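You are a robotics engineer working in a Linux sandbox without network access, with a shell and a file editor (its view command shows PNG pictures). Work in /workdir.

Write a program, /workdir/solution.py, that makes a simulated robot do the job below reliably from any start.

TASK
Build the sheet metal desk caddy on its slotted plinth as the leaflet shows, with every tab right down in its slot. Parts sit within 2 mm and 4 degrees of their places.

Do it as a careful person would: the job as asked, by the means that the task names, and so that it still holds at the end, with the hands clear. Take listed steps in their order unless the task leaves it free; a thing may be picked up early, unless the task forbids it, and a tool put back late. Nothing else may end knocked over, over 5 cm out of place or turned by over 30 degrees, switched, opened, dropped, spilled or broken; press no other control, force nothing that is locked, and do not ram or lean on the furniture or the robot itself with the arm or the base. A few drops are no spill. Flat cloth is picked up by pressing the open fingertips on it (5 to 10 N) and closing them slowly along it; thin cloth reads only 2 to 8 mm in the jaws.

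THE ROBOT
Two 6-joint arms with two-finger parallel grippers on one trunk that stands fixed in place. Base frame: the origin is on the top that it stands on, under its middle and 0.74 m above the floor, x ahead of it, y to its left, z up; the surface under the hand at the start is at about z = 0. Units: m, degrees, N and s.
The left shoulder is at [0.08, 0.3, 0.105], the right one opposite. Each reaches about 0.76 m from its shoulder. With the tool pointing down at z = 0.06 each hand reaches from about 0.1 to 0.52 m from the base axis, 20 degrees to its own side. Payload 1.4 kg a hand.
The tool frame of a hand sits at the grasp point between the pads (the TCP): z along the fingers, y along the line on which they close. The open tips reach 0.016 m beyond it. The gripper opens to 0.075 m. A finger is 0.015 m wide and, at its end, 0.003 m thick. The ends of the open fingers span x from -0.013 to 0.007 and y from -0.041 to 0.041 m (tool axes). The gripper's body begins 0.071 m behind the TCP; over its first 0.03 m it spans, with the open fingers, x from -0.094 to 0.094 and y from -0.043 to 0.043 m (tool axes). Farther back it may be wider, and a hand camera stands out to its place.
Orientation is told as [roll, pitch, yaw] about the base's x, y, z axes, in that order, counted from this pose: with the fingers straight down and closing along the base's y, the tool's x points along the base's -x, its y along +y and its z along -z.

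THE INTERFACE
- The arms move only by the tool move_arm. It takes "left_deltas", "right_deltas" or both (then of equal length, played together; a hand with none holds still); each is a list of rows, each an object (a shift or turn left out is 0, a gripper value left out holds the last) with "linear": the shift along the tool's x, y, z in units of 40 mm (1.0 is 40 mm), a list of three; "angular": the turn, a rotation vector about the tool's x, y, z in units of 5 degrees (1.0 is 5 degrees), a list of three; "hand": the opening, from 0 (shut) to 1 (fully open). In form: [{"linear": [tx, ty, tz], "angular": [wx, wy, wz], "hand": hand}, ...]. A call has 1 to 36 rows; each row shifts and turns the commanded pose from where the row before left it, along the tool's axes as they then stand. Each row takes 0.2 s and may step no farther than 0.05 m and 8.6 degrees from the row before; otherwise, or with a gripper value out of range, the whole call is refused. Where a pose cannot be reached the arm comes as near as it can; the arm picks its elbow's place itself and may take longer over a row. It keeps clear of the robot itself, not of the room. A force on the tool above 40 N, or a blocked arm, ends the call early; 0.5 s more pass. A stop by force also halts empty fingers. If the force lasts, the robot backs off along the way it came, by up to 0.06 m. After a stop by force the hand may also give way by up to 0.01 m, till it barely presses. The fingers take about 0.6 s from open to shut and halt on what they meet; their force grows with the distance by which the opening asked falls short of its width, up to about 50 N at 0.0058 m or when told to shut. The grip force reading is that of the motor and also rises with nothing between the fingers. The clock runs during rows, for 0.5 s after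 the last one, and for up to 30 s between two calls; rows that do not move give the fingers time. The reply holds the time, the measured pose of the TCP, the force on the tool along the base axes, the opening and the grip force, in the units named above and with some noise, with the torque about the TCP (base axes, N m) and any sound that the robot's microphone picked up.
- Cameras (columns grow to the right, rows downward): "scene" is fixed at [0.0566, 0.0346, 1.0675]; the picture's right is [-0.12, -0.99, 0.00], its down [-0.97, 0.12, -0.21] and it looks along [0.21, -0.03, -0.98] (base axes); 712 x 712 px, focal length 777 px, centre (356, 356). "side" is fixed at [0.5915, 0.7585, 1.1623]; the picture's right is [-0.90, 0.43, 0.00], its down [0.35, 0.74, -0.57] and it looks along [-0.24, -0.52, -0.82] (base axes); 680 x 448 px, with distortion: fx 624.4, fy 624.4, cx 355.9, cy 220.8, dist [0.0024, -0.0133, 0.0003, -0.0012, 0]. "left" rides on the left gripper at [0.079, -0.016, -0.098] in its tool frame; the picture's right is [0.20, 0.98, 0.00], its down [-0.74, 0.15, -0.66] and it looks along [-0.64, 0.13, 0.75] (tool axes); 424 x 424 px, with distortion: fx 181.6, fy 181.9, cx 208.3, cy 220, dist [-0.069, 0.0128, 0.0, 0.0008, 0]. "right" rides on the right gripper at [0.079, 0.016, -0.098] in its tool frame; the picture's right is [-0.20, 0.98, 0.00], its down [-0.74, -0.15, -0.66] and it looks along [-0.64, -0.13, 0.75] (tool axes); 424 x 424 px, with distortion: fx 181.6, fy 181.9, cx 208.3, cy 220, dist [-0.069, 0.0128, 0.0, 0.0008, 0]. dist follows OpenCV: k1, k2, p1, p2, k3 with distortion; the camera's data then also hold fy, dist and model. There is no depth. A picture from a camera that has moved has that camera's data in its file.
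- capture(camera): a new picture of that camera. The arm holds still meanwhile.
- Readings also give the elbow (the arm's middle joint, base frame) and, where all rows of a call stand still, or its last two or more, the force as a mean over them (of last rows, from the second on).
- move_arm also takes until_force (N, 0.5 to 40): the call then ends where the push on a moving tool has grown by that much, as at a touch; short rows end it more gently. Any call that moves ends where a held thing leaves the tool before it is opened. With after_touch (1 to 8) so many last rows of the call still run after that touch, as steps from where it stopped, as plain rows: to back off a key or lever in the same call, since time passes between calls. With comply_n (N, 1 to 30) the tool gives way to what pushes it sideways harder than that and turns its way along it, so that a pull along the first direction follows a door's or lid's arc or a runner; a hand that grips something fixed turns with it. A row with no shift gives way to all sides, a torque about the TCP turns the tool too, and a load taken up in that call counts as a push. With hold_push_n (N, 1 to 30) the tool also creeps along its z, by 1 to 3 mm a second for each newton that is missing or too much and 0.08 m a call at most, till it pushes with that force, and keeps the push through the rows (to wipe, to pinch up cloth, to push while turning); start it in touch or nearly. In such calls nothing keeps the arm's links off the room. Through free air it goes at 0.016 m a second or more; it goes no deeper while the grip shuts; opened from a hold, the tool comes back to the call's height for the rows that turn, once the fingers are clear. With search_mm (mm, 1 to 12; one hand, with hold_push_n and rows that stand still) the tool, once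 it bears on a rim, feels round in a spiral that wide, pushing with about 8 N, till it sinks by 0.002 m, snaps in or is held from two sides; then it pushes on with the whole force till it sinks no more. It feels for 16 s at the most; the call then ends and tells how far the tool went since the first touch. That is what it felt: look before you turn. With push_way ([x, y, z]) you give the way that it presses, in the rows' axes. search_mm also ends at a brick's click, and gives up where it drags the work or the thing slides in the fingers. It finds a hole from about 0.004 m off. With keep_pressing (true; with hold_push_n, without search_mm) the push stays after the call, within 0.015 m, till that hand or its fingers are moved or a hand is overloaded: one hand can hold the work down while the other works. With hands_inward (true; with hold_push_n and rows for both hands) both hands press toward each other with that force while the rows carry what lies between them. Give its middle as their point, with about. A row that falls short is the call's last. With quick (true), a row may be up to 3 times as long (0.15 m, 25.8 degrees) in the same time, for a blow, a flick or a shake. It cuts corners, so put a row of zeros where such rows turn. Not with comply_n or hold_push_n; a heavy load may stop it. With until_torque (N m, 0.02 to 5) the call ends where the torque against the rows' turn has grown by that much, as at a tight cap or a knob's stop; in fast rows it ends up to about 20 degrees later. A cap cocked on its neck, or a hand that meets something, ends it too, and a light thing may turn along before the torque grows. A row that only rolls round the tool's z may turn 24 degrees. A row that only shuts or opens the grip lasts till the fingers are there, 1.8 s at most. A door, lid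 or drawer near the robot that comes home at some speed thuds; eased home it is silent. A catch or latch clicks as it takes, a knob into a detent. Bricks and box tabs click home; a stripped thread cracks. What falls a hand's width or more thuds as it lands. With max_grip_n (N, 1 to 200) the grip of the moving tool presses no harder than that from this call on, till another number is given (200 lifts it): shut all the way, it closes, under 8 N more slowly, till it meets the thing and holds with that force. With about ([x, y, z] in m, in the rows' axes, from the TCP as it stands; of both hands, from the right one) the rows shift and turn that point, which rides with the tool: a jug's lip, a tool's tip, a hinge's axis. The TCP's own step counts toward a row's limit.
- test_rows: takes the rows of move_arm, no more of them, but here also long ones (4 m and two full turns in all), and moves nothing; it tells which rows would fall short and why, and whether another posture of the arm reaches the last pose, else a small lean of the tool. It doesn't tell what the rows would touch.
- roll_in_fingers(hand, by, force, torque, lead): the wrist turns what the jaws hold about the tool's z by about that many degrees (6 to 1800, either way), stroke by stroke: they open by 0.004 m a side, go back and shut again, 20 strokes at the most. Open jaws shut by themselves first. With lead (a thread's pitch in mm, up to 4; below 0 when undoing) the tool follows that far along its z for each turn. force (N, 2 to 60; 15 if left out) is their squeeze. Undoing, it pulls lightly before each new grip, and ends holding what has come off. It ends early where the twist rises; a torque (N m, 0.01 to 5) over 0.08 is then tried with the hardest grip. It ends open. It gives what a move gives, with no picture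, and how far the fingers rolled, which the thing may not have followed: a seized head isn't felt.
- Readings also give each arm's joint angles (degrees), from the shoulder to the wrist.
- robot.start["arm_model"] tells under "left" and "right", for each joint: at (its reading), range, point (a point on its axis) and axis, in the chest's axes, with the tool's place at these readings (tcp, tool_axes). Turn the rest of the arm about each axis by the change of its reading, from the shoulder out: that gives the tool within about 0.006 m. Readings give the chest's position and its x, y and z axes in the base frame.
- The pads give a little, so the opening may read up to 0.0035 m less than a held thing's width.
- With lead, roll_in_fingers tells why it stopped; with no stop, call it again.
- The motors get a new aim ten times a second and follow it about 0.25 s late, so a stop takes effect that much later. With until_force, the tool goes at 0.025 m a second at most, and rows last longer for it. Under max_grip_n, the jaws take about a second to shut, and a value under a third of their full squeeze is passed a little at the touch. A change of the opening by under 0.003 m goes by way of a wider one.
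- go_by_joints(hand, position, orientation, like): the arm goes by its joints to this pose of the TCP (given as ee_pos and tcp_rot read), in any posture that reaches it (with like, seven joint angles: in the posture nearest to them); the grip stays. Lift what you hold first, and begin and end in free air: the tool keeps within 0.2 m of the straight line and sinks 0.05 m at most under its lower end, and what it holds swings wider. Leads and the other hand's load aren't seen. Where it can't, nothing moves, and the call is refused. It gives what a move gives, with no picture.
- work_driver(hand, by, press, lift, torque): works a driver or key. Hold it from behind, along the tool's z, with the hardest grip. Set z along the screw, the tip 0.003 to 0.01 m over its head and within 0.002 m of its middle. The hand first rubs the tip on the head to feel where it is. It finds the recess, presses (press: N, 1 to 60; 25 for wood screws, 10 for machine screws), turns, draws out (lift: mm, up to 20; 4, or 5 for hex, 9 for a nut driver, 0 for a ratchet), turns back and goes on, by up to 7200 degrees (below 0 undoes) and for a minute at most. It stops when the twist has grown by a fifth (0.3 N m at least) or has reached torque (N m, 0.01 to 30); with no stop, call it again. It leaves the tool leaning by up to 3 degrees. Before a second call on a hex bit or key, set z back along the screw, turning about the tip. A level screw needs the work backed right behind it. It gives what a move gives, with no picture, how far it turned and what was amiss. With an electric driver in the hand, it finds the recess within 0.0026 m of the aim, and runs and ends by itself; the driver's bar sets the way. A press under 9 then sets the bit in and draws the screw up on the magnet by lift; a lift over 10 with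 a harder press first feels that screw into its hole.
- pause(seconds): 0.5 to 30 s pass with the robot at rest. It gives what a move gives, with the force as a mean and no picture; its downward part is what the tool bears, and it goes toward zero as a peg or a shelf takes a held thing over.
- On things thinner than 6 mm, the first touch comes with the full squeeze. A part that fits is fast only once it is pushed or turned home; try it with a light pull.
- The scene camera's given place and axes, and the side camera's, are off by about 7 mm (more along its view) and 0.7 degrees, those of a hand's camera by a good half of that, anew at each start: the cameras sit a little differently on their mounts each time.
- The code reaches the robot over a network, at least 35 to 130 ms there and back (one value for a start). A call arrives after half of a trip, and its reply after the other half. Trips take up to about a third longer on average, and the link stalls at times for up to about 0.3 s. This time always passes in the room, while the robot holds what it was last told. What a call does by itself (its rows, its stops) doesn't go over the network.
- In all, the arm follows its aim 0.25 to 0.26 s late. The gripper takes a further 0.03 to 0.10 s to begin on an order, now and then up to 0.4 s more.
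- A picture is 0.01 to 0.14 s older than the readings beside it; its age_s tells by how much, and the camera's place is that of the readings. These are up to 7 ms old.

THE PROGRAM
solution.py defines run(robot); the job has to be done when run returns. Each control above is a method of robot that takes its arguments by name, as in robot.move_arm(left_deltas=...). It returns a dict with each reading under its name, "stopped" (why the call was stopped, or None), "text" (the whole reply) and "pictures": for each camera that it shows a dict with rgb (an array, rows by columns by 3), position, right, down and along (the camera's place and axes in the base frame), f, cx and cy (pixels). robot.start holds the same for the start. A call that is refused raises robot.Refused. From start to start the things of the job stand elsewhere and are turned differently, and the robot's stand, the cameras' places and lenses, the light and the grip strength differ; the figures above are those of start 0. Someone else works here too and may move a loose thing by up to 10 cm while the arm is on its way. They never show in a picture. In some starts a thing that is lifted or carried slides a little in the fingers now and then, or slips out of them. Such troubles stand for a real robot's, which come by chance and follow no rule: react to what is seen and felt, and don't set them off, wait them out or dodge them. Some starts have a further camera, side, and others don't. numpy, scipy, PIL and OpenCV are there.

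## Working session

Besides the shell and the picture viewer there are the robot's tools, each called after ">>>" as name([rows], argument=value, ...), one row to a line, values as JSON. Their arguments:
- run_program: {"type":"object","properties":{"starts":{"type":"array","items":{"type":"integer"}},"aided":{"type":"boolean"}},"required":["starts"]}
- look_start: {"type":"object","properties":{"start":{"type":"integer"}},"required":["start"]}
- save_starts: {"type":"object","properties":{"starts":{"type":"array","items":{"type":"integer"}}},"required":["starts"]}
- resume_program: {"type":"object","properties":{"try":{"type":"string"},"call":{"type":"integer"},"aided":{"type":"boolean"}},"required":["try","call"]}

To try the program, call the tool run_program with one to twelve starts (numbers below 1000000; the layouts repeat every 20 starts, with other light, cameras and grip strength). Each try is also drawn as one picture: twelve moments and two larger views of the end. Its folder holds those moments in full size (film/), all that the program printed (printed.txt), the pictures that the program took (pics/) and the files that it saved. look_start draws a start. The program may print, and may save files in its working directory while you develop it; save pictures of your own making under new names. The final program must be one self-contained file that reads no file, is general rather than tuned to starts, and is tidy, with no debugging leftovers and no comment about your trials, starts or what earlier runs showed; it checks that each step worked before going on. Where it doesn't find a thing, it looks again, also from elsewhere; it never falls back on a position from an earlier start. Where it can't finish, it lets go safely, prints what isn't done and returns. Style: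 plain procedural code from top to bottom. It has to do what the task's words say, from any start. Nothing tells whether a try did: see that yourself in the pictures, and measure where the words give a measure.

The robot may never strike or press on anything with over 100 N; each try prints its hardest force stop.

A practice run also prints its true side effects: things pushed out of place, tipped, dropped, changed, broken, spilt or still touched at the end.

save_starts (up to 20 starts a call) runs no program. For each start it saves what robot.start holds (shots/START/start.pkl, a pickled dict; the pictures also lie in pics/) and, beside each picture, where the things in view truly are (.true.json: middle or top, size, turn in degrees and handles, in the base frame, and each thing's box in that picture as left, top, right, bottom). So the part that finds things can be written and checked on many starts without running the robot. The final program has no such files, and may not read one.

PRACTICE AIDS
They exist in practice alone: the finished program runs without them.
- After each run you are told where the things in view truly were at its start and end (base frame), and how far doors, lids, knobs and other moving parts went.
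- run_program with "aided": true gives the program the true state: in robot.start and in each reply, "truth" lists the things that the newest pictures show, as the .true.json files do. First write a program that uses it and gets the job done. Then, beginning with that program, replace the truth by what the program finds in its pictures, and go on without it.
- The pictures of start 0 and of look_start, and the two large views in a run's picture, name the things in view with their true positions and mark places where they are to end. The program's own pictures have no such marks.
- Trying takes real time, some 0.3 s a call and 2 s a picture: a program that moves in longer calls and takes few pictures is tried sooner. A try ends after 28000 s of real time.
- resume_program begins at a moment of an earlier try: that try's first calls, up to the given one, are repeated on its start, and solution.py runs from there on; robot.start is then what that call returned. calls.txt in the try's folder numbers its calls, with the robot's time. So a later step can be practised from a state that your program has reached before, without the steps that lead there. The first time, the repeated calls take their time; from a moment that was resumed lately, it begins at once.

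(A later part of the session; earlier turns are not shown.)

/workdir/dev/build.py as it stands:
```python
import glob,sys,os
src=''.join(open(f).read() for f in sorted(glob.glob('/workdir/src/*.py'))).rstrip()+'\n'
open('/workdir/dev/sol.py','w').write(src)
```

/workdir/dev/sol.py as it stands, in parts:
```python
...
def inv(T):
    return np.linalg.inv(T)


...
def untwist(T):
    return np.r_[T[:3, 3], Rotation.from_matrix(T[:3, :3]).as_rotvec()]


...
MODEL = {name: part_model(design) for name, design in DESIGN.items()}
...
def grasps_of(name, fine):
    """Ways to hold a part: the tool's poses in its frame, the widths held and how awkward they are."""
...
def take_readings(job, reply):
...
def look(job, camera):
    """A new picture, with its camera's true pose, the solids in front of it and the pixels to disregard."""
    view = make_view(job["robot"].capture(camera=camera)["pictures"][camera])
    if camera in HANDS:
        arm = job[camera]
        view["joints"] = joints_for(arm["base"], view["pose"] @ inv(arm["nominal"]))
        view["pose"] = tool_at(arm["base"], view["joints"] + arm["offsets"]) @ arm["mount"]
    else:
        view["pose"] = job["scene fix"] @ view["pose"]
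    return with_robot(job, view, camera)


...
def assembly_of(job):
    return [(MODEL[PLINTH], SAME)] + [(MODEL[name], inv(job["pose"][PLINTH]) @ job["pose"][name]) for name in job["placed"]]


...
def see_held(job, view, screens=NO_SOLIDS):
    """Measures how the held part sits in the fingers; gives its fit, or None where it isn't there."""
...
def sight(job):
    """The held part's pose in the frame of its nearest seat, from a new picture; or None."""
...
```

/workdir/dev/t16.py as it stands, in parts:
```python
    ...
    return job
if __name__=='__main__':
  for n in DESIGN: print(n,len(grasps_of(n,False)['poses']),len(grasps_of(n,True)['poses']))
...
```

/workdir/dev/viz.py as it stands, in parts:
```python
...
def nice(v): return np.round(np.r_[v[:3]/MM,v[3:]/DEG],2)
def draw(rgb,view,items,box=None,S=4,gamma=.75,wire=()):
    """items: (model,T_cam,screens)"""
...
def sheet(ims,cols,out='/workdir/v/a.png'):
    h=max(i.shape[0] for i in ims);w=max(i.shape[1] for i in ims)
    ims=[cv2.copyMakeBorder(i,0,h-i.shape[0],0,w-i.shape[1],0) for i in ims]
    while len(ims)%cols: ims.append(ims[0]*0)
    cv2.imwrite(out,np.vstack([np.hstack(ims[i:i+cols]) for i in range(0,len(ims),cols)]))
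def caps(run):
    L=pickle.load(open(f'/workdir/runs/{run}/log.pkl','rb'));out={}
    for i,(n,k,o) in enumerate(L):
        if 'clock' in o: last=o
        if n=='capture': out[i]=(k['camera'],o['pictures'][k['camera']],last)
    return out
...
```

```bash
cd /workdir && grep -E "sight|pick|down|lifted" runs/016_start0/printed.txt | sed -n 8,75p | cut -c1-150; ls runs/016_start0/pics | head -5; ls runs/016_start0/pics | wc -l; du -sh runs/016_*
```

```text
[40] DEV sight [ 0.55  0.17 -0.19 -0.33 -0.33  0.37] tips [ 0.6   0.12 -0.18] F [ 1.  -1.1  7. ]
[49] DEV pick 0.98 0.85 [-7.1   8.11 -3.12 -0.17  1.37  0.37]
[51] DEV pick 0.97 0.91 [-6.4   8.12 -5.03 -0.11 -0.    0.51]
[53] DEV pick 0.98 0.85 [-9.46  7.55 -2.21 -0.33  1.2   0.09]
[54] DEV down None [-2.59 -0.74 -3.27  0.33 -0.42 -0.43]
[56] DEV lifted None 0.0009
[59] DEV sight [ 2.31 -8.4  21.32  0.05 -0.45 -0.9 ] tips [ 2.34 -8.4  21.32] F [-0.6 -0.1  0.8]
[61] DEV sight [ 0.98 -1.17 12.91  0.22 -0.48 -0.17] tips [ 1.05 -1.14 12.9 ] F [-1.1 -0.1  0.4]
[63] DEV sight [ 0.28  1.84 10.13  0.54  0.08  0.18] tips [ 0.28  1.92 10.12] F [0.5 1.4 5.2]
[66] DEV sight [0.4  0.44 9.88 0.13 0.17 0.16] tips [0.38 0.45 9.88] F [0.5 0.8 4.1]
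[69] DEV sight [ 0.32 -0.3   9.85  0.02  0.14 -0.32] tips [ 0.29 -0.3   9.85] F [2.  1.  4.1]
[72] DEV sight [ 0.22 -1.36  9.97 -0.56  0.09 -0.14] tips [ 0.2  -1.44  9.99] F [0.5 1.5 4.5]
[75] DEV sight [ 0.16 -0.84  9.95 -0.38  0.14  0.04] tips [ 0.14 -0.89  9.96] F [1.2 0.2 5.3]
[78] DEV sight [ 0.06 -0.71 10.01 -0.09  0.16  0.08] tips [ 0.04 -0.72 10.02] F [1.3 1.1 4.7]
[81] DEV sight [-0.24  1.71 10.25  0.24  0.07  0.07] tips [-0.24  1.74 10.24] F [0.8 1.  5.4]
[84] DEV sight [-0.12  0.96 10.1   0.24  0.2   0.07] tips [-0.15  0.99 10.1 ] F [0.2 1.3 5.4]
[87] DEV sight [-0.07 -1.02 10.19  0.08  0.24  0.19] tips [-0.1  -1.01 10.19] F [-0.2 -0.9  3. ]
[90] DEV sight [ 0.72 -0.33  9.75 -0.04  0.33  0.25] tips [ 0.68 -0.34  9.75] F [0.  1.  4.8]
[93] DEV sight [ 0.67 -1.59  9.97 -0.12  0.2  -0.1 ] tips [ 0.64 -1.61  9.98] F [0.3 1.7 5.4]
[96] DEV sight [ 0.91 -0.33  9.58 -0.26  0.27 -0.11] tips [ 0.87 -0.37  9.59] F [-0.1  2.4  5.9]
[99] DEV sight [ 0.25  2.95 10.56  0.96  0.14 -0.43] tips [ 0.22  3.09 10.53] F [1.3 0.7 4.7]
[102] DEV sight [ 1.31  1.36 10.76 -0.24 -0.74 -0.11] tips [ 1.41  1.33 10.77] F [0.5 2.2 5. ]
[105] DEV sight [ 1.4   1.35 10.63  0.33 -0.48  0.42] tips [ 1.48  1.39 10.62] F [-0.4  1.9  4.7]
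[108] DEV sight [ 1.45 -2.71 10.53 -0.62 -0.42 -0.01] tips [ 1.5  -2.8  10.55] F [0.4 2.1 5.5]
[111] DEV sight [ 0.99 -2.64  9.51 -0.55  0.45  0.27] tips [ 0.93 -2.71  9.53] F [0.3 1.5 5.1]
[115] DEV sight [ 0.26  1.67 10.09  0.53  0.47 -0.13] tips [ 0.19  1.74 10.07] F [0.2 1.8 4.5]
[118] DEV sight [ 1.44  0.88  9.97 -0.14  0.14 -0.01] tips [1.42 0.86 9.97] F [0.3 1.8 5. ]
[121] DEV sight [ 1.61 -0.64  9.26 -0.27  0.52  0.04] tips [ 1.54 -0.68  9.27] F [0.2 0.3 4.9]
[124] DEV sight [ 0.45 -0.61  9.84  0.07 -0.06 -0.35] tips [ 0.44 -0.6   9.84] F [0.5 1.8 4.7]
[127] DEV sight [-0.29  3.78 10.91  0.59 -0.4   0.04] tips [-0.23  3.86 10.9 ] F [0.7 1.4 4.4]
[130] DEV sight [-0.28  3.38 10.74  0.9  -0.26 -0.04] tips [-0.25  3.51 10.71] F [1.  1.7 4.5]
[133] DEV sight [-0.07  1.74 10.22  0.1  -0.11 -0.04] tips [-0.06  1.75 10.22] F [0.5 0.9 5. ]
[136] DEV sight [-0.03  0.5  10.04 -0.27 -0.01  0.16] tips [-0.02  0.46 10.05] F [1.2 1.4 4.5]
[139] DEV sight [ 0.07 -2.29  9.89 -1.09  0.06  0.17] tips [ 0.06 -2.44  9.93] F [0.6 1.9 4.8]
[142] DEV sight [ 0.02 -2.16  9.98 -0.23  0.19  0.32] tips [ 0.   -2.19  9.99] F [-1.   1.   3.8]
[145] DEV sight [-0.22  0.26  9.91 -0.32  0.18  0.21] tips [-0.24  0.21  9.92] F [1.4 1.2 5.5]
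[148] DEV sight [-0.    2.22 10.35  0.21 -0.   -0.43] tips [-0.01  2.25 10.34] F [0.4 1.5 4.1]
[151] DEV sight [ 0.01  2.63 10.28  0.45  0.45 -0.33] tips [-0.06  2.69 10.27] F [0.8 3.  6.2]
[155] DEV sight [ 5.04 -7.72 21.08  0.25 -1.1  -0.07] tips [ 5.19 -7.69 21.07] F [1.  2.9 0.5]
[157] DEV sight [ 1.49 -3.94 16.06 -0.07 -0.54 -0.23] tips [ 1.56 -3.95 16.06] F [0.5 3.1 0.2]
[159] DEV sight [-0.62  0.01 13.94  0.2   0.08  0.18] tips [-0.62  0.03 13.94] F [-0.2 -2.6 -1. ]
[161] DEV sight [-1.16  4.19 10.51  0.9  -0.09  0.19] tips [-1.14  4.32 10.49] F [0.9 2.  5.4]
[164] DEV sight [-0.58 -0.92  9.85 -0.6   0.26  0.41] tips [-0.61 -1.01  9.87] F [1.1 1.9 4.7]
[167] DEV sight [-1.17  0.49  1.46 -0.07  0.82  0.21] tips [-1.27  0.48  1.46] F [0.7 1.2 5.2]
[169] DEV sight [-1.11  0.53  1.3  -0.01  0.94  0.23] tips [-1.23  0.52  1.3 ] F [0.4 2.7 8.4]
[171] DEV sight [-0.98  0.29  0.78  0.13  1.32  0.18] tips [-1.16  0.31  0.77] F [-0.3  0.4 10.1]
[173] DEV sight [-1.01  0.31  0.88  0.12  1.24  0.25] tips [-1.17  0.32  0.88] F [-0.8 -0.3 13.2]
[180] DEV sight [-1.05  0.75  1.35  0.    0.95 -0.18] tips [-1.19  0.75  1.36] F [0.6 1.2 5. ]
[182] DEV sight [ 0.07  0.53  0.04  0.1  -0.31 -0.06] tips [0.11 0.55 0.04] F [-0.1  1.4  6.7]
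[192] DEV pick 1.00 0.98 [-7.15  4.01 -3.07 -0.76  0.19  0.57]
[194] DEV pick 1.00 0.97 [-7.74  4.82 -2.49 -0.58  0.48  0.51]
[195] DEV down None [-1.28  1.11 -1.93  0.28 -0.34 -0.47]
[197] DEV lifted None 0.0315
[200] DEV sight [13.75  0.14 24.2   0.17 -0.23 -0.1 ] tips [13.78  0.17 24.2 ] F [-2.1 -2.2 -2.1]
[202] DEV sight [-0.22  0.3  11.67 -0.68  0.45 -0.55] tips [-0.29  0.21 11.67] F [2.6 2.4 0.5]
[204] DEV sight [-0.97  0.41  9.87 -0.    0.29 -0.73] tips [-1.01  0.41  9.87] F [1.1 1.1 3.4]
[207] DEV sight [-0.77  2.23  9.94  0.62  0.27 -0.28] tips [-0.81  2.32  9.94] F [0.2 0.2 4.9]
[210] DEV sight [-1.17  1.03  9.89  0.27  0.38 -0.02] tips [-1.22  1.07  9.89] F [1.2 0.2 5.5]
[214] DEV sight [-0.57  0.64  9.81 -0.02  0.27  0.22] tips [-0.61  0.63  9.81] F [0.3 0.3 3.4]
[217] DEV sight [-0.62  0.98  9.76  0.19  0.27  0.28] tips [-0.66  1.01  9.76] F [0.7 0.1 4.6]
[221] DEV sight [-0.39  0.46  9.92 -0.07  0.16  0.14] tips [-0.41  0.46  9.92] F [1.1 1.5 4.3]
[224] DEV sight [-0.54 -0.58  9.85 -0.37  0.21  0.18] tips [-0.57 -0.63  9.86] F [1.4 2.1 6.4]
[227] DEV sight [-0.12 -0.74  9.93 -0.38  0.06 -0.15] tips [-0.13 -0.79  9.93] F [0.7 2.6 4.8]
[230] DEV sight [-0.08 -0.2   9.91  0.05 -0.01 -0.15] tips [-0.08 -0.2   9.91] F [1.5 1.6 4.6]
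[233] DEV sight [ 0.13  0.93  9.95  0.3  -0.04 -0.18] tips [0.14 0.97 9.95] F [-0.2  0.6  4.3]
[236] DEV sight [ 0.25  0.61  9.77  0.15 -0.03  0.12] tips [0.25 0.63 9.77] F [-1.7 -1.2  2.8]
[239] DEV sight [ 0.57  0.61  9.86 -0.06  0.06  0.37] tips [0.56 0.6  9.86] F [2.  2.1 4.9]
[242] DEV sight [ 1.43 -0.97  9.9   0.04 -0.19  0.13] tips [ 1.46 -0.96  9.9 ] F [0.5 2.  3.8]
000_left.json
000_left.png
000_right.json
000_right.png
000_scene.json
752
286M	runs/016_start0
248M	runs/016_start1
67M	runs/016_start2
31M	runs/016_start3
```

```bash
cd /workdir && cat > dev/seefit.py <<'EOF'
# usage: seefit.py run jobcall call... : replays sight() on logged pictures
from viz import *
import sol,io,contextlib
def load(run):
    return pickle.load(open(f'/workdir/runs/{run}/log.pkl','rb'))
def crop(run,calls,S=2,cols=3,box=None):
    L=load(run);ims=[]
    for c in calls:
        n,k,o=L[c];p=o['pictures'][k['camera']];im=p['rgb'][...,::-1]
        if box: im=im[box[1]:box[3],box[0]:box[2]]
        im=cv2.resize((255*(im/255)**.75).astype(np.uint8),None,fx=S,fy=S,interpolation=cv2.INTER_CUBIC);cv2.putText(im,str(c),(5,20),0,.7,(0,0,255),2);ims.append(im)
    sheet(ims,cols)
if __name__=='__main__':
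    crop(sys.argv[1],[int(x) for x in sys.argv[4:]],float(sys.argv[2]),int(sys.argv[3]))
EOF
cd dev && python seefit.py 016_start0 1.6 2 200 202 204 1090
```

```text
(no output)
```

View /workdir/v/a.png

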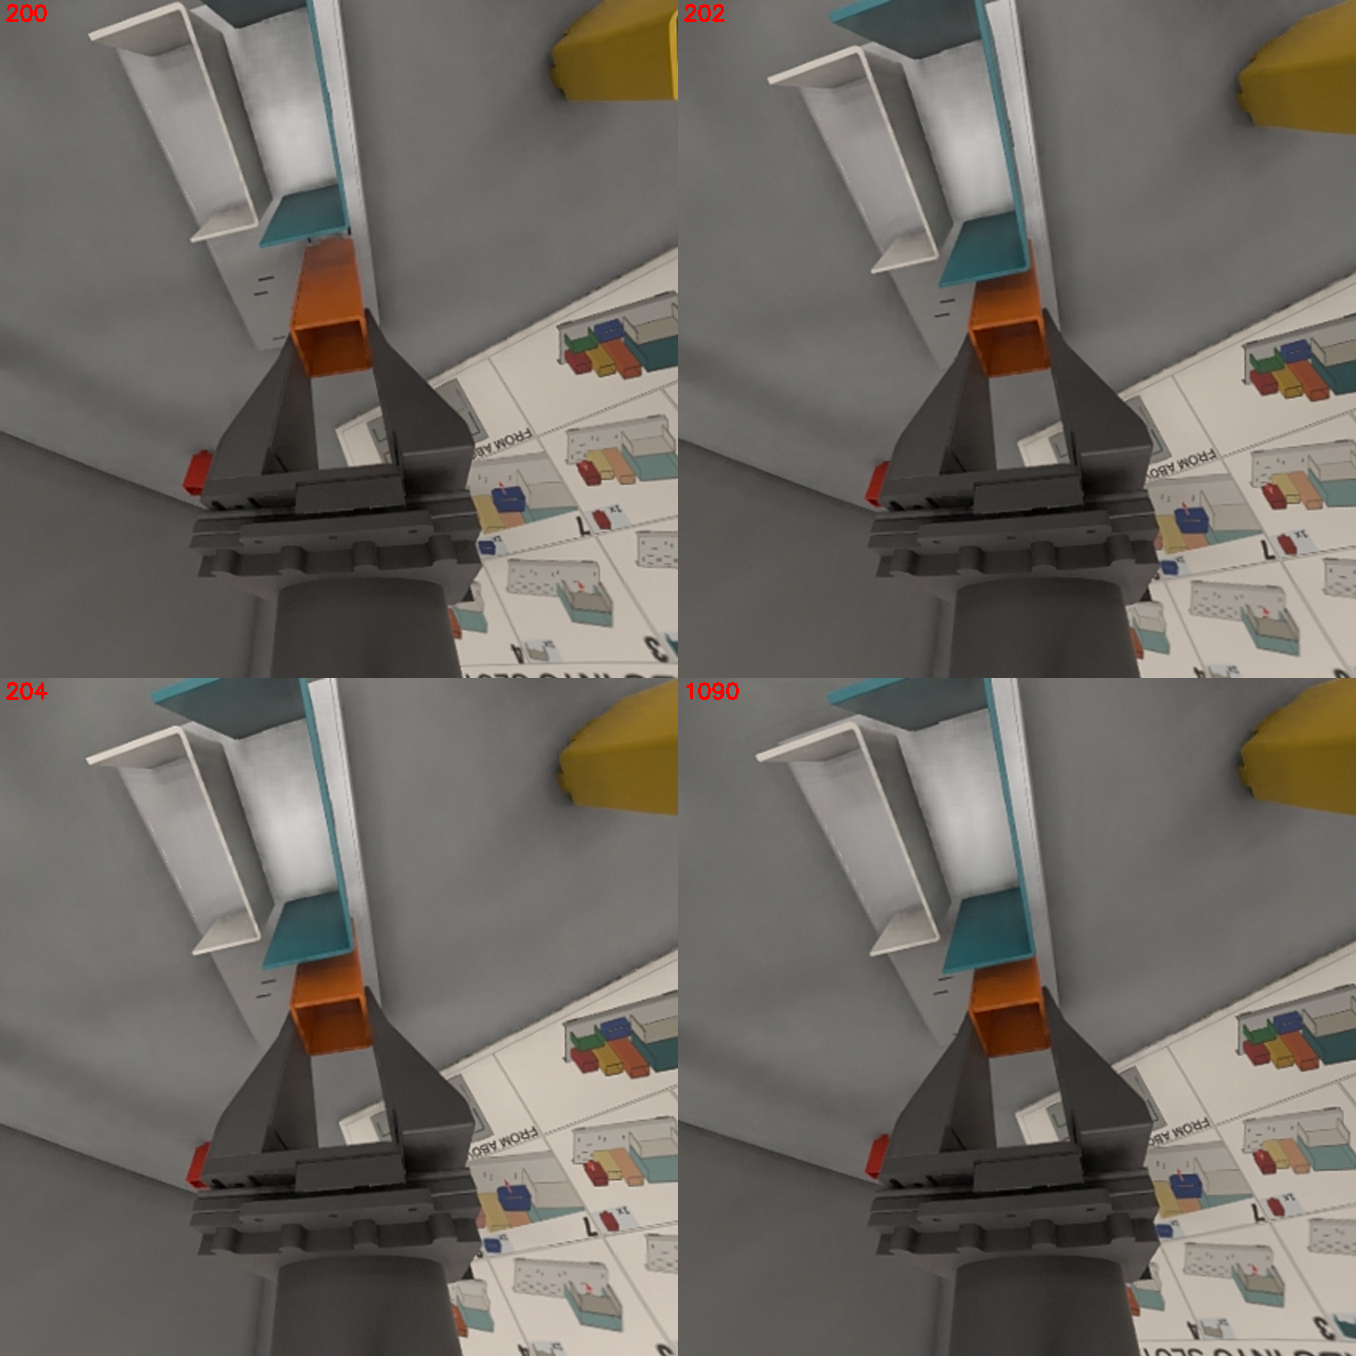

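```bash
cd /workdir/dev && cat > replay.py <<'EOF'
# replays a logged run offline through the current code as long as calls match in kind
from viz import *
import sol,io,contextlib,copy
class Done(Exception): pass
class Fake:
    def __init__(s,L,i): s.L=L;s.i=i;s.start=L[0][2]
    def capture(s,camera): return s.L[s.i][2]
def load(run): return pickle.load(open(f'/workdir/runs/{run}/log.pkl','rb'))
def job_at(run,n): return pickle.load(open(f'/workdir/runs/{run}/job_{n}.pkl','rb'))
def goto(job,L,c):
    job['robot']=Fake(L,c)
    j=c
    while 'left_ee_pos' not in L[j][2]: j-=1
    take_readings(job,L[j][2])
def quiet(f,*a):
    with contextlib.redirect_stdout(io.StringIO()): return f(*a)
def rgb_of(L,c): return L[c][2]['pictures'][L[c][1]['camera']]['rgb']
def hold(job,name,hand,idx,fine=False):
    g=grasps_of(name,fine);job['held']=dict(name=name,hand=hand,grasp=g['poses'][idx],width=g['widths'][idx]);job['pose'].pop(name,None)
EOF
cat > t20.py <<'EOF'
from replay import *
run='016_start0';L=load(run);job=job_at(run,45);name='note pocket';hold(job,name,'right',63)
ims=[]
for c in range(57,183):
    if L[c][0]!='capture': continue
    goto(job,L,c)
    if c==57: see_held(job,look(job,'right'));continue
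    if c in (59,61,63,66,173,180,182): sight(job)
    elif c<160 : continue
    else: quiet(sight,job)
    if c in (180,182):
        view=look(job,'right');T=inv(job['right']['mount'])@inv(job['held']['grasp'])
        asm=quiet(see_assembly,job,view,MODEL[name]['planes']@inv(T))
        items=[(MODEL[name],T,view['screens'])]+[(m,asm['pose']@p,np.r_[view['screens'],MODEL[name]['planes']@inv(T)]) for m,p in assembly_of(job)]
        ims.append(draw(rgb_of(L,c),view,items,box=[130,20,330,250],S=4))
sheet(ims,2)
EOF
python t20.py
```

```text
DEV held 0.89 172 [-1.43 -0.08 -3.19 -0.06  0.24 -0.3 ]
DEV held 0.97 187 [-0.19  0.01  0.16 -0.21  0.01  0.14]
DEV asm 0.93 290 [ 0.72 -0.91  1.03 -0.19  0.23  0.67]
DEV sight [ 2.31 -8.4  21.32  0.05 -0.45 -0.9 ] tips [ 2.34 -8.4  21.32] F [-0.6 -0.1  0.8]
DEV held 0.95 163 [-0.04  0.21  0.1   0.26 -0.03 -0.03]
DEV asm 0.94 260 [-0.34  0.43  0.95 -0.19  0.32 -0.03]
DEV sight [ 0.98 -1.17 12.91  0.22 -0.48 -0.17] tips [ 1.05 -1.14 12.9 ] F [-1.1 -0.1  0.4]
DEV held 0.94 150 [-0.25 -0.35 -0.2  -0.42  0.39 -0.02]
DEV asm 0.93 241 [-1.36 -0.07  1.03 -0.21  0.31 -0.05]
DEV sight [ 0.28  1.84 10.13  0.54  0.08  0.18] tips [ 0.28  1.92 10.12] F [0.5 1.4 5.2]
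DEV held 0.92 154 [ 0.01 -0.07 -0.09 -0.06  0.06 -0.01]
DEV asm 0.93 245 [-1.4   0.2   1.03 -0.21  0.28  0.04]
DEV sight [0.4  0.44 9.88 0.13 0.17 0.16] tips [0.38 0.45 9.88] F [0.5 0.8 4.1]
DEV held 0.95 144 [-0.06 -0.4   0.36 -0.68 -0.09 -0.05]
DEV asm 0.90 230 [-1.32 -0.02  0.19 -0.32  0.19 -0.04]
DEV sight [ 0.06  0.16 -0.17  0.19 -0.17  0.34] tips [ 0.1   0.19 -0.17] F [-0.8 -0.3 13.2]
DEV held 0.97 143 [ 0.05  1.42 -0.51  1.94  0.07  0.42]
DEV asm 0.90 229 [-0.41  0.21  1.29 -0.2   0.17  0.25]
DEV sight [ 0.12  0.5   0.06  0.08 -0.39 -0.08] tips [0.17 0.51 0.05] F [0.6 1.2 5. ]
DEV held 0.97 140 [-0.07 -0.15  0.12 -0.22  0.05 -0.  ]
DEV asm 0.90 228 [-1.53  0.03  1.07 -0.22  0.17 -0.04]
DEV sight [ 0.08  0.53  0.03  0.1  -0.31 -0.06] tips [0.12 0.54 0.02] F [-0.1  1.4  6.7]
```

```bash
cd /workdir/dev && cat > t20.py <<'EOF'
from replay import *
run='016_start0';L=load(run);job=job_at(run,45);name='note pocket';hold(job,name,'right',63)
ims=[]
for c in (57,59,61,63,66,173,182):
    goto(job,L,c)
    if c==57: see_held(job,look(job,'right'))
    else: sight(job)
    if c in (57,66,182):
        view=look(job,'right');T=inv(job['right']['mount'])@inv(job['held']['grasp'])
        print(nice(untwist(inv(job['held']['grasp']))))
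        items=[(MODEL[name],T,view['screens'])]
        ims.append(draw(rgb_of(L,c),view,items,box=[140,90,310,230],S=4))
        ims.append(draw(rgb_of(L,c),view,[],box=[140,90,310,230],S=4))
sheet(ims,2)
EOF
python t20.py | grep -v DEV
```

```text
[  12.04  -19.58   46.41    0.43 -164.76   -0.14]
[  12.51  -19.77   46.33    0.24 -164.33   -0.74]
[  12.64  -20.09   47.1     0.07 -164.45   -0.75]
```

View /workdir/v/a.png

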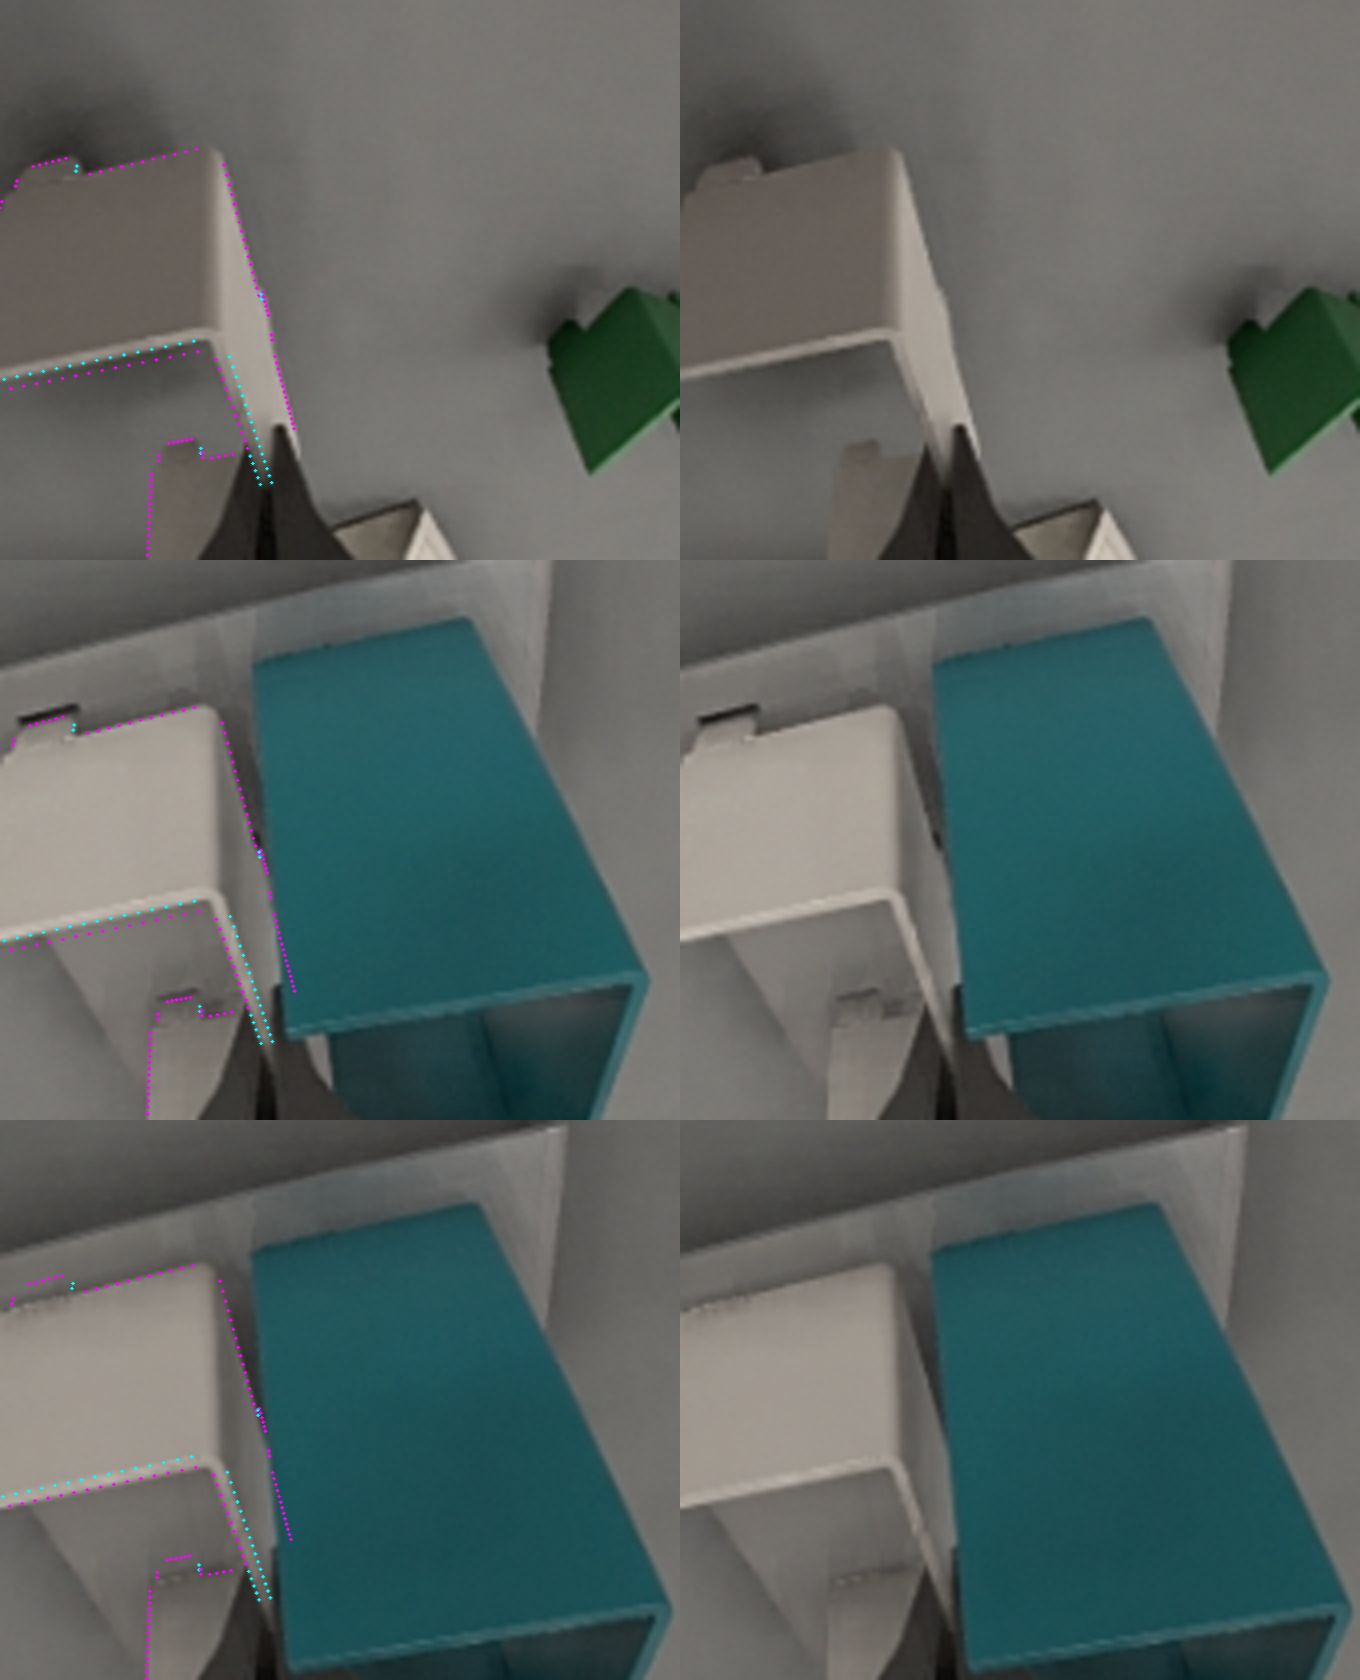

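```bash
cd /workdir && for s in 1 2; do grep -E "sight|plan|held 0.[0-7]" runs/016_start$s/printed.txt | awk '{print}' | sed -E 's/ tips.*F/ F/' | cut -c1-110 > /tmp/s$s.txt; done; sed -n 1,50p /tmp/s1.txt; grep -n plan /tmp/s1.txt; sed -n '/middle pen/,$p' /tmp/s1.txt | head -90
```

```text
[23] DEV plan tall letter pocket right False 63 0.002 True t 76.2
[29] DEV plan tall letter pocket right False 62 0.002 True t 97.8
[39] DEV sight [ 2.62 -2.93 29.56 -0.89 -0.74 -0.21] F [-0.2  0.4 -0.6]
[41] DEV sight [-0.74  0.5  13.27  0.26  0.13  0.12] F [2.8 2.  0. ]
[43] DEV sight [-1.4   0.37  7.31 -0.   -0.14  0.12] F [1.3 1.9 4.9]
[47] DEV sight [-1.43  0.43  7.37  0.   -0.09 -0.02] F [1.7 1.6 4.4]
[50] DEV sight [-2.09  1.12  7.25  0.   -0.13 -0.04] F [1.3 1.2 4.9]
[54] DEV sight [-1.91  2.09  7.3   0.05  0.16 -0.08] F [0.3 1.  4. ]
[57] DEV sight [-0.67  1.35  7.41 -0.01 -0.05 -0.2 ] F [0.5 1.  3.8]
[61] DEV sight [-0.78  1.64  7.62  0.07  0.09 -0.2 ] F [0.5 0.2 3.5]
[64] DEV sight [-0.28  1.26  7.35 -0.13 -0.18 -0.05] F [1.8 1.  4.1]
[67] DEV sight [-0.44  1.28  7.42 -0.12 -0.18  0.13] F [1.2 1.7 4.5]
[71] DEV sight [-0.81  1.67  7.7   0.16  0.29  0.11] F [2.  1.4 3.8]
[74] DEV sight [0.18 1.   7.18 0.11 0.08 0.07] F [2.4 2.1 5. ]
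[77] DEV sight [-0.46  1.06  7.48 -0.18 -0.29  0.1 ] F [-0.4  0.   3.6]
[80] DEV sight [-0.04  0.57  7.31 -0.04  0.13  0.09] F [1.1 2.3 4.2]
[83] DEV sight [-1.09  1.64  7.49  0.08  0.03  0.12] F [1.2 1.6 3.3]
[86] DEV sight [-2.61  2.92  7.18  0.04 -0.03  0.15] F [1.4 1.7 4.4]
[89] DEV sight [ 0.56 -0.46 -0.95  0.19 -0.13  0.04] F [2.1 0.9 3.8]
[91] DEV sight [ 0.53 -0.47 -0.57 -0.21 -0.57  0.08] F [2.7 3.5 6.7]
[98] DEV plan note pocket right False 63 0.002 True t 196.5
[109] DEV sight [ -3.1  -13.69  23.51  -0.26   0.65  -0.19] F [-1.2 -0.3 -0.3]
[111] DEV sight [-3.45 -1.39 12.35  0.31  0.19 -0.4 ] F [3.  1.2 0.3]
[113] DEV sight [-0.06  0.85 13.64 -0.05 -0.05  0.07] F [ 0.4 -0.4 -0.2]
[115] DEV sight [ 0.23  0.64  0.52 -0.98 -0.42  0.32] F [2.1 0.4 3.2]
[117] DEV sight [ 0.18  0.42  0.57 -1.13 -0.44  0.24] F [2.8 1.5 5.8]
[124] DEV plan tall pen tube right False 45 0.032 True t 239.3
[134] DEV sight [ 4.7   4.77 23.92  0.35  1.44  0.34] F [2.4 1.7 0.3]
[136] DEV sight [-0.33  0.03 12.07 -0.07  0.65  0.67] F [1.6 1.2 1.1]
[138] DEV sight [-1.35 -0.47  9.48 -0.81  0.15  0.39] F [1.3 0.4 4.2]
[141] DEV held 0.79 79 [ 0.13  0.08  0.07  0.06 -0.14 -0.06]
[141] DEV sight [-0.54 -0.22  9.72 -0.69 -0.38  0.12] F [0.7 1.7 4.1]
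[145] DEV held 0.79 81 [-0.25 -0.06 -0.1  -0.04  0.2   0.18]
[145] DEV sight [-1.83  1.56  9.7   0.03  0.02  0.18] F [1.2 1.1 3.8]
[148] DEV held 0.79 78 [-0.01 -0.02 -0.02  0.01  0.06 -0.14]
[148] DEV sight [-1.96  1.6   9.66  0.07  0.09  0.02] F [-0.5  0.5  3.5]
[151] DEV held 0.77 79 [-0.31  0.15  0.03  0.1   0.12 -0.19]
[151] DEV sight [-1.36  0.88  9.56  0.03  0.22 -0.25] F [1.4 0.1 4.8]
[155] DEV sight [-0.72  0.83  9.9  -0.16 -0.5   0.01] F [3.  2.1 5.2]
[159] DEV held 0.77 78 [-0.5   0.04 -0.06  0.03  0.31 -0.1 ]
[159] DEV sight [-1.52  1.05  9.67  0.06  0.15 -0.16] F [0.4 0.8 4.6]
[163] DEV held 0.75 70 [-0.02  0.13  0.05  0.07 -0.04  0.04]
[163] DEV sight [-2.02  1.71  9.78  0.12 -0.05 -0.08] F [2.1 0.  4.4]
[166] DEV sight [-3.37  2.78  9.33  0.23  0.39 -0.11] F [ 1.2 -0.1  5.6]
[169] DEV held 0.78 78 [ 0.28 -0.32  0.07 -0.25 -0.22 -0.09]
[169] DEV sight [-1.35  1.24  9.74 -0.42 -0.41 -0.11] F [0.4 0.4 3.9]
[173] DEV held 0.78 79 [ 0.03  0.07  0.19  0.05 -0.13 -0.09]
[173] DEV sight [-1.52  1.32  9.94 -0.09 -0.13  0.16] F [1.9 0.5 4.6]
[176] DEV held 0.75 74 [-0.83  0.11 -0.25  0.09  0.62 -0.15]
[176] DEV sight [-2.17  1.31  9.61  0.2   0.78 -0.05] F [1.6 1.5 5.5]
1:[23] DEV plan tall letter pocket right False 63 0.002 True t 76.2
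2:[29] DEV plan tall letter pocket right False 62 0.002 True t 97.8
21:[98] DEV plan note pocket right False 63 0.002 True t 196.5
27:[124] DEV plan tall pen tube right False 45 0.032 True t 239.3
225:[641] DEV plan middle pen tube left False 6 0.032 True t 1206.3
245:[723] DEV plan short pen tube right False 45 0.032 True t 1319.5
246:[727] DEV plan short pen tube right False 5 0.032 True t 1332.9
252:[750] DEV plan short pen tube right False 65 0.032 True t 1392.0
260:[777] DEV plan short pen tube right False 78 0.032 False t 1461.8
261:[796] DEV plan short pen tube left False 41 0.032 True t 1519.3
262:[804] DEV plan short pen tube left False 40 0.032 True t 1536.9
268:[832] DEV plan clip well left False 88 0.002 True t 1593.6
276:[867] DEV plan ticket pocket right False 24 0.05 False t 1662.4
277:[899] DEV plan ticket pocket left False 5 0.05 True t 1748.1
[641] DEV plan middle pen tube left False 6 0.032 True t 1206.3
[651] DEV sight [-4.13 16.77 28.56  0.47 -0.84  1.28] F [-2.4  1.4 -2.1]
[653] DEV sight [ 0.57  1.46 13.12 -1.11 -0.09  0.44] F [-3.8  3.2 -2. ]
[655] DEV sight [ 1.1  -0.61  9.01 -1.66 -0.13 -3.35] F [ 0.5 -0.3  4.6]
[659] DEV sight [ 1.51 -0.75  8.79 -0.54  0.4   1.76] F [ 2.4 -0.9  6.2]
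[663] DEV sight [ 0.52 -0.63  8.45  0.02  0.13  1.51] F [ 2.2 -1.   5.3]
[666] DEV sight [ 1.16 -1.39  7.1  -0.67 -0.25  0.07] F [0.7 0.2 5.1]
[670] DEV sight [-0.42  0.48  8.69  0.45 -0.31  0.35] F [-0.1 -0.3  5.1]
[673] DEV sight [ 0.51 -0.92  7.   -0.26  0.37 -0.56] F [1.5 0.2 4.4]
[677] DEV sight [0.57 0.01 7.88 0.07 0.17 0.26] F [ 0.7 -0.4  4. ]
[681] DEV sight [ 0.16  0.63  7.23 -0.27 -0.42 -0.43] F [-3.   1.   2.2]
[685] DEV sight [1.45 1.02 8.69 0.91 0.37 0.62] F [ 0.8 -0.8  4.5]
[690] DEV sight [ 1.32 -0.42  8.31  0.27  0.1   0.42] F [0.7 0.1 3.8]
[693] DEV sight [ 1.34 -1.68  6.95 -0.41  0.06 -0.69] F [ 1.1 -0.4  4. ]
[698] DEV sight [-0.23 -0.91  7.22 -0.55 -0.08 -0.23] F [0.8 0.  4.9]
[701] DEV sight [ 1.2  -0.45  7.48 -0.11  0.15  0.41] F [ 2.  -0.5  5.1]
[705] DEV sight [ 1.38  0.62  7.38 -0.11 -0.23  0.09] F [ 1.  -0.6  4.6]
[709] DEV sight [-1.1   1.73  8.89  0.95  0.28 -1.02] F [ 1.6 -0.2  4.6]
[713] DEV sight [-0.31 -0.63  0.57 -0.03  0.14  0.24] F [ 1.1 -0.5  3.9]
[715] DEV sight [-0.35 -0.84  0.38 -0.23 -0.37  0.18] F [-1.8  2.5  4.7]
[723] DEV plan short pen tube right False 45 0.032 True t 1319.5
[727] DEV plan short pen tube right False 5 0.032 True t 1332.9
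[735] DEV held 0.77 98 [-0.08 -0.95 -0.11  0.62 -0.14  0.84]
[738] DEV held 0.78 80 [-0.56  0.41  0.31  0.2   0.6  -1.27]
[738] DEV sight [  0.81 -11.37  21.38   1.38   1.14  -1.96] F [1.2 1.8 0.6]
[740] DEV held 0.75 36 [-0.12 -0.39 -0.61  1.41 -0.02  0.97]
[741] DEV held 0.66 97 [  1.5    1.97 -18.54  18.99  -1.03  -1.23]
[750] DEV plan short pen tube right False 65 0.032 True t 1392.0
[761] DEV held 0.73 77 [ 1.44  0.98 -0.52  1.04 -1.98 -2.12]
[761] DEV sight [-11.92   4.33  24.34   2.08  -2.21  -1.83] F [-0.3  0.2  0.4]
[763] DEV sight [-2.01 -1.26 10.32 -1.12 -1.12 -0.02] F [2.5 3.3 1.4]
[765] DEV held 0.74 46 [-0.75 -0.23 -1.73  0.22 -7.91  0.25]
[765] DEV sight [ 0.5  -1.01 10.82 -0.1  -8.34  0.29] F [3.7 2.4 1.7]
[767] DEV held 0.08 2 [ 0.01 -0.51  0.08  0.45  0.    0.03]
[768] DEV held 0.45 62 [  1.43  -0.23   3.8    3.81 -18.02  -0.16]
[777] DEV plan short pen tube right False 78 0.032 False t 1461.8
[796] DEV plan short pen tube left False 41 0.032 True t 1519.3
[804] DEV plan short pen tube left False 40 0.032 True t 1536.9
[814] DEV sight [15.26 -4.44 30.23 -0.87 -0.18  0.35] F [0.6 0.4 0.1]
[816] DEV sight [ 1.03 -0.79 13.83 -0.11  0.14  0.24] F [-0.3 -0.6  0. ]
[818] DEV sight [-1.21 -1.65  7.8   0.19  1.86  0.17] F [-1.3  1.8  4.1]
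[823] DEV sight [-0.64 -0.88  0.03 -0.27  0.18  0.07] F [-0.7  1.4  3.1]
[825] DEV sight [-0.6  -0.76  0.17 -0.39  1.33 -0.06] F [-2.3  3.9  7.2]
[832] DEV plan clip well left False 88 0.002 True t 1593.6
[841] DEV sight [-12.32   2.07  28.07   1.44   0.68   0.25] F [ 4.7 -4.1  0.6]
[843] DEV sight [-0.41 -0.27 14.63  0.16  0.23 -0.32] F [-2.9  3.6 -2.3]
[845] DEV sight [-0.26 -0.39  7.48  0.    0.08 -0.21] F [ 5.9 -4.5  3.7]
[849] DEV sight [ 0.63 -1.58  7.4  -0.7   0.13 -0.4 ] F [ 1.6 -1.2  2.5]
[852] DEV sight [ 2.25  1.1   7.42  0.16 -0.63  0.02] F [ 2.2 -2.2  4.4]
[856] DEV sight [ 1.28  0.03 -0.91 -0.11  0.37 -0.32] F [ 2.  -0.9  3. ]
[858] DEV sight [ 1.41  0.08 -1.11  0.12 -0.18 -0.47] F [1.8 0.1 6.4]
[867] DEV plan ticket pocket right False 24 0.05 False t 1662.4
[899] DEV plan ticket pocket left False 5 0.05 True t 1748.1
[908] DEV sight [ 3.   -2.15 25.72  0.09  0.66 -0.16] F [ 1.2 -0.9  0.5]
[910] DEV sight [ 1.5  -0.82 13.45 -1.13 -0.24  0.36] F [ 2.6 -2.   0.5]
[912] DEV sight [ 1.23 -1.58  8.67 -1.4  -0.31  0.49] F [ 2.6 -2.7  4.2]
[915] DEV sight [ 0.38 -0.92  0.99 -0.67 -0.69  0.25] F [ 0.3 -0.2  4.1]
[917] DEV sight [-0.06  0.26  2.02 -1.07 -0.8   0.64] F [ 0.6 -1.5  7.1]
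[919] DEV sight [ 0.06  0.17  1.44 -1.82 -0.56  0.33] F [-2.   1.  11.3]
[921] DEV sight [-0.06  0.09  1.48 -2.02  0.04  0.23] F [-2.8  1.5 14.6]
[928] DEV sight [-0.42 -0.7   1.37  0.64 -0.11  0.42] F [-1.1 -0.5  5. ]
[930] DEV sight [-0.21 -0.91  1.41  0.02 -0.33  0.47] F [-3.3  2.1  7.5]
```

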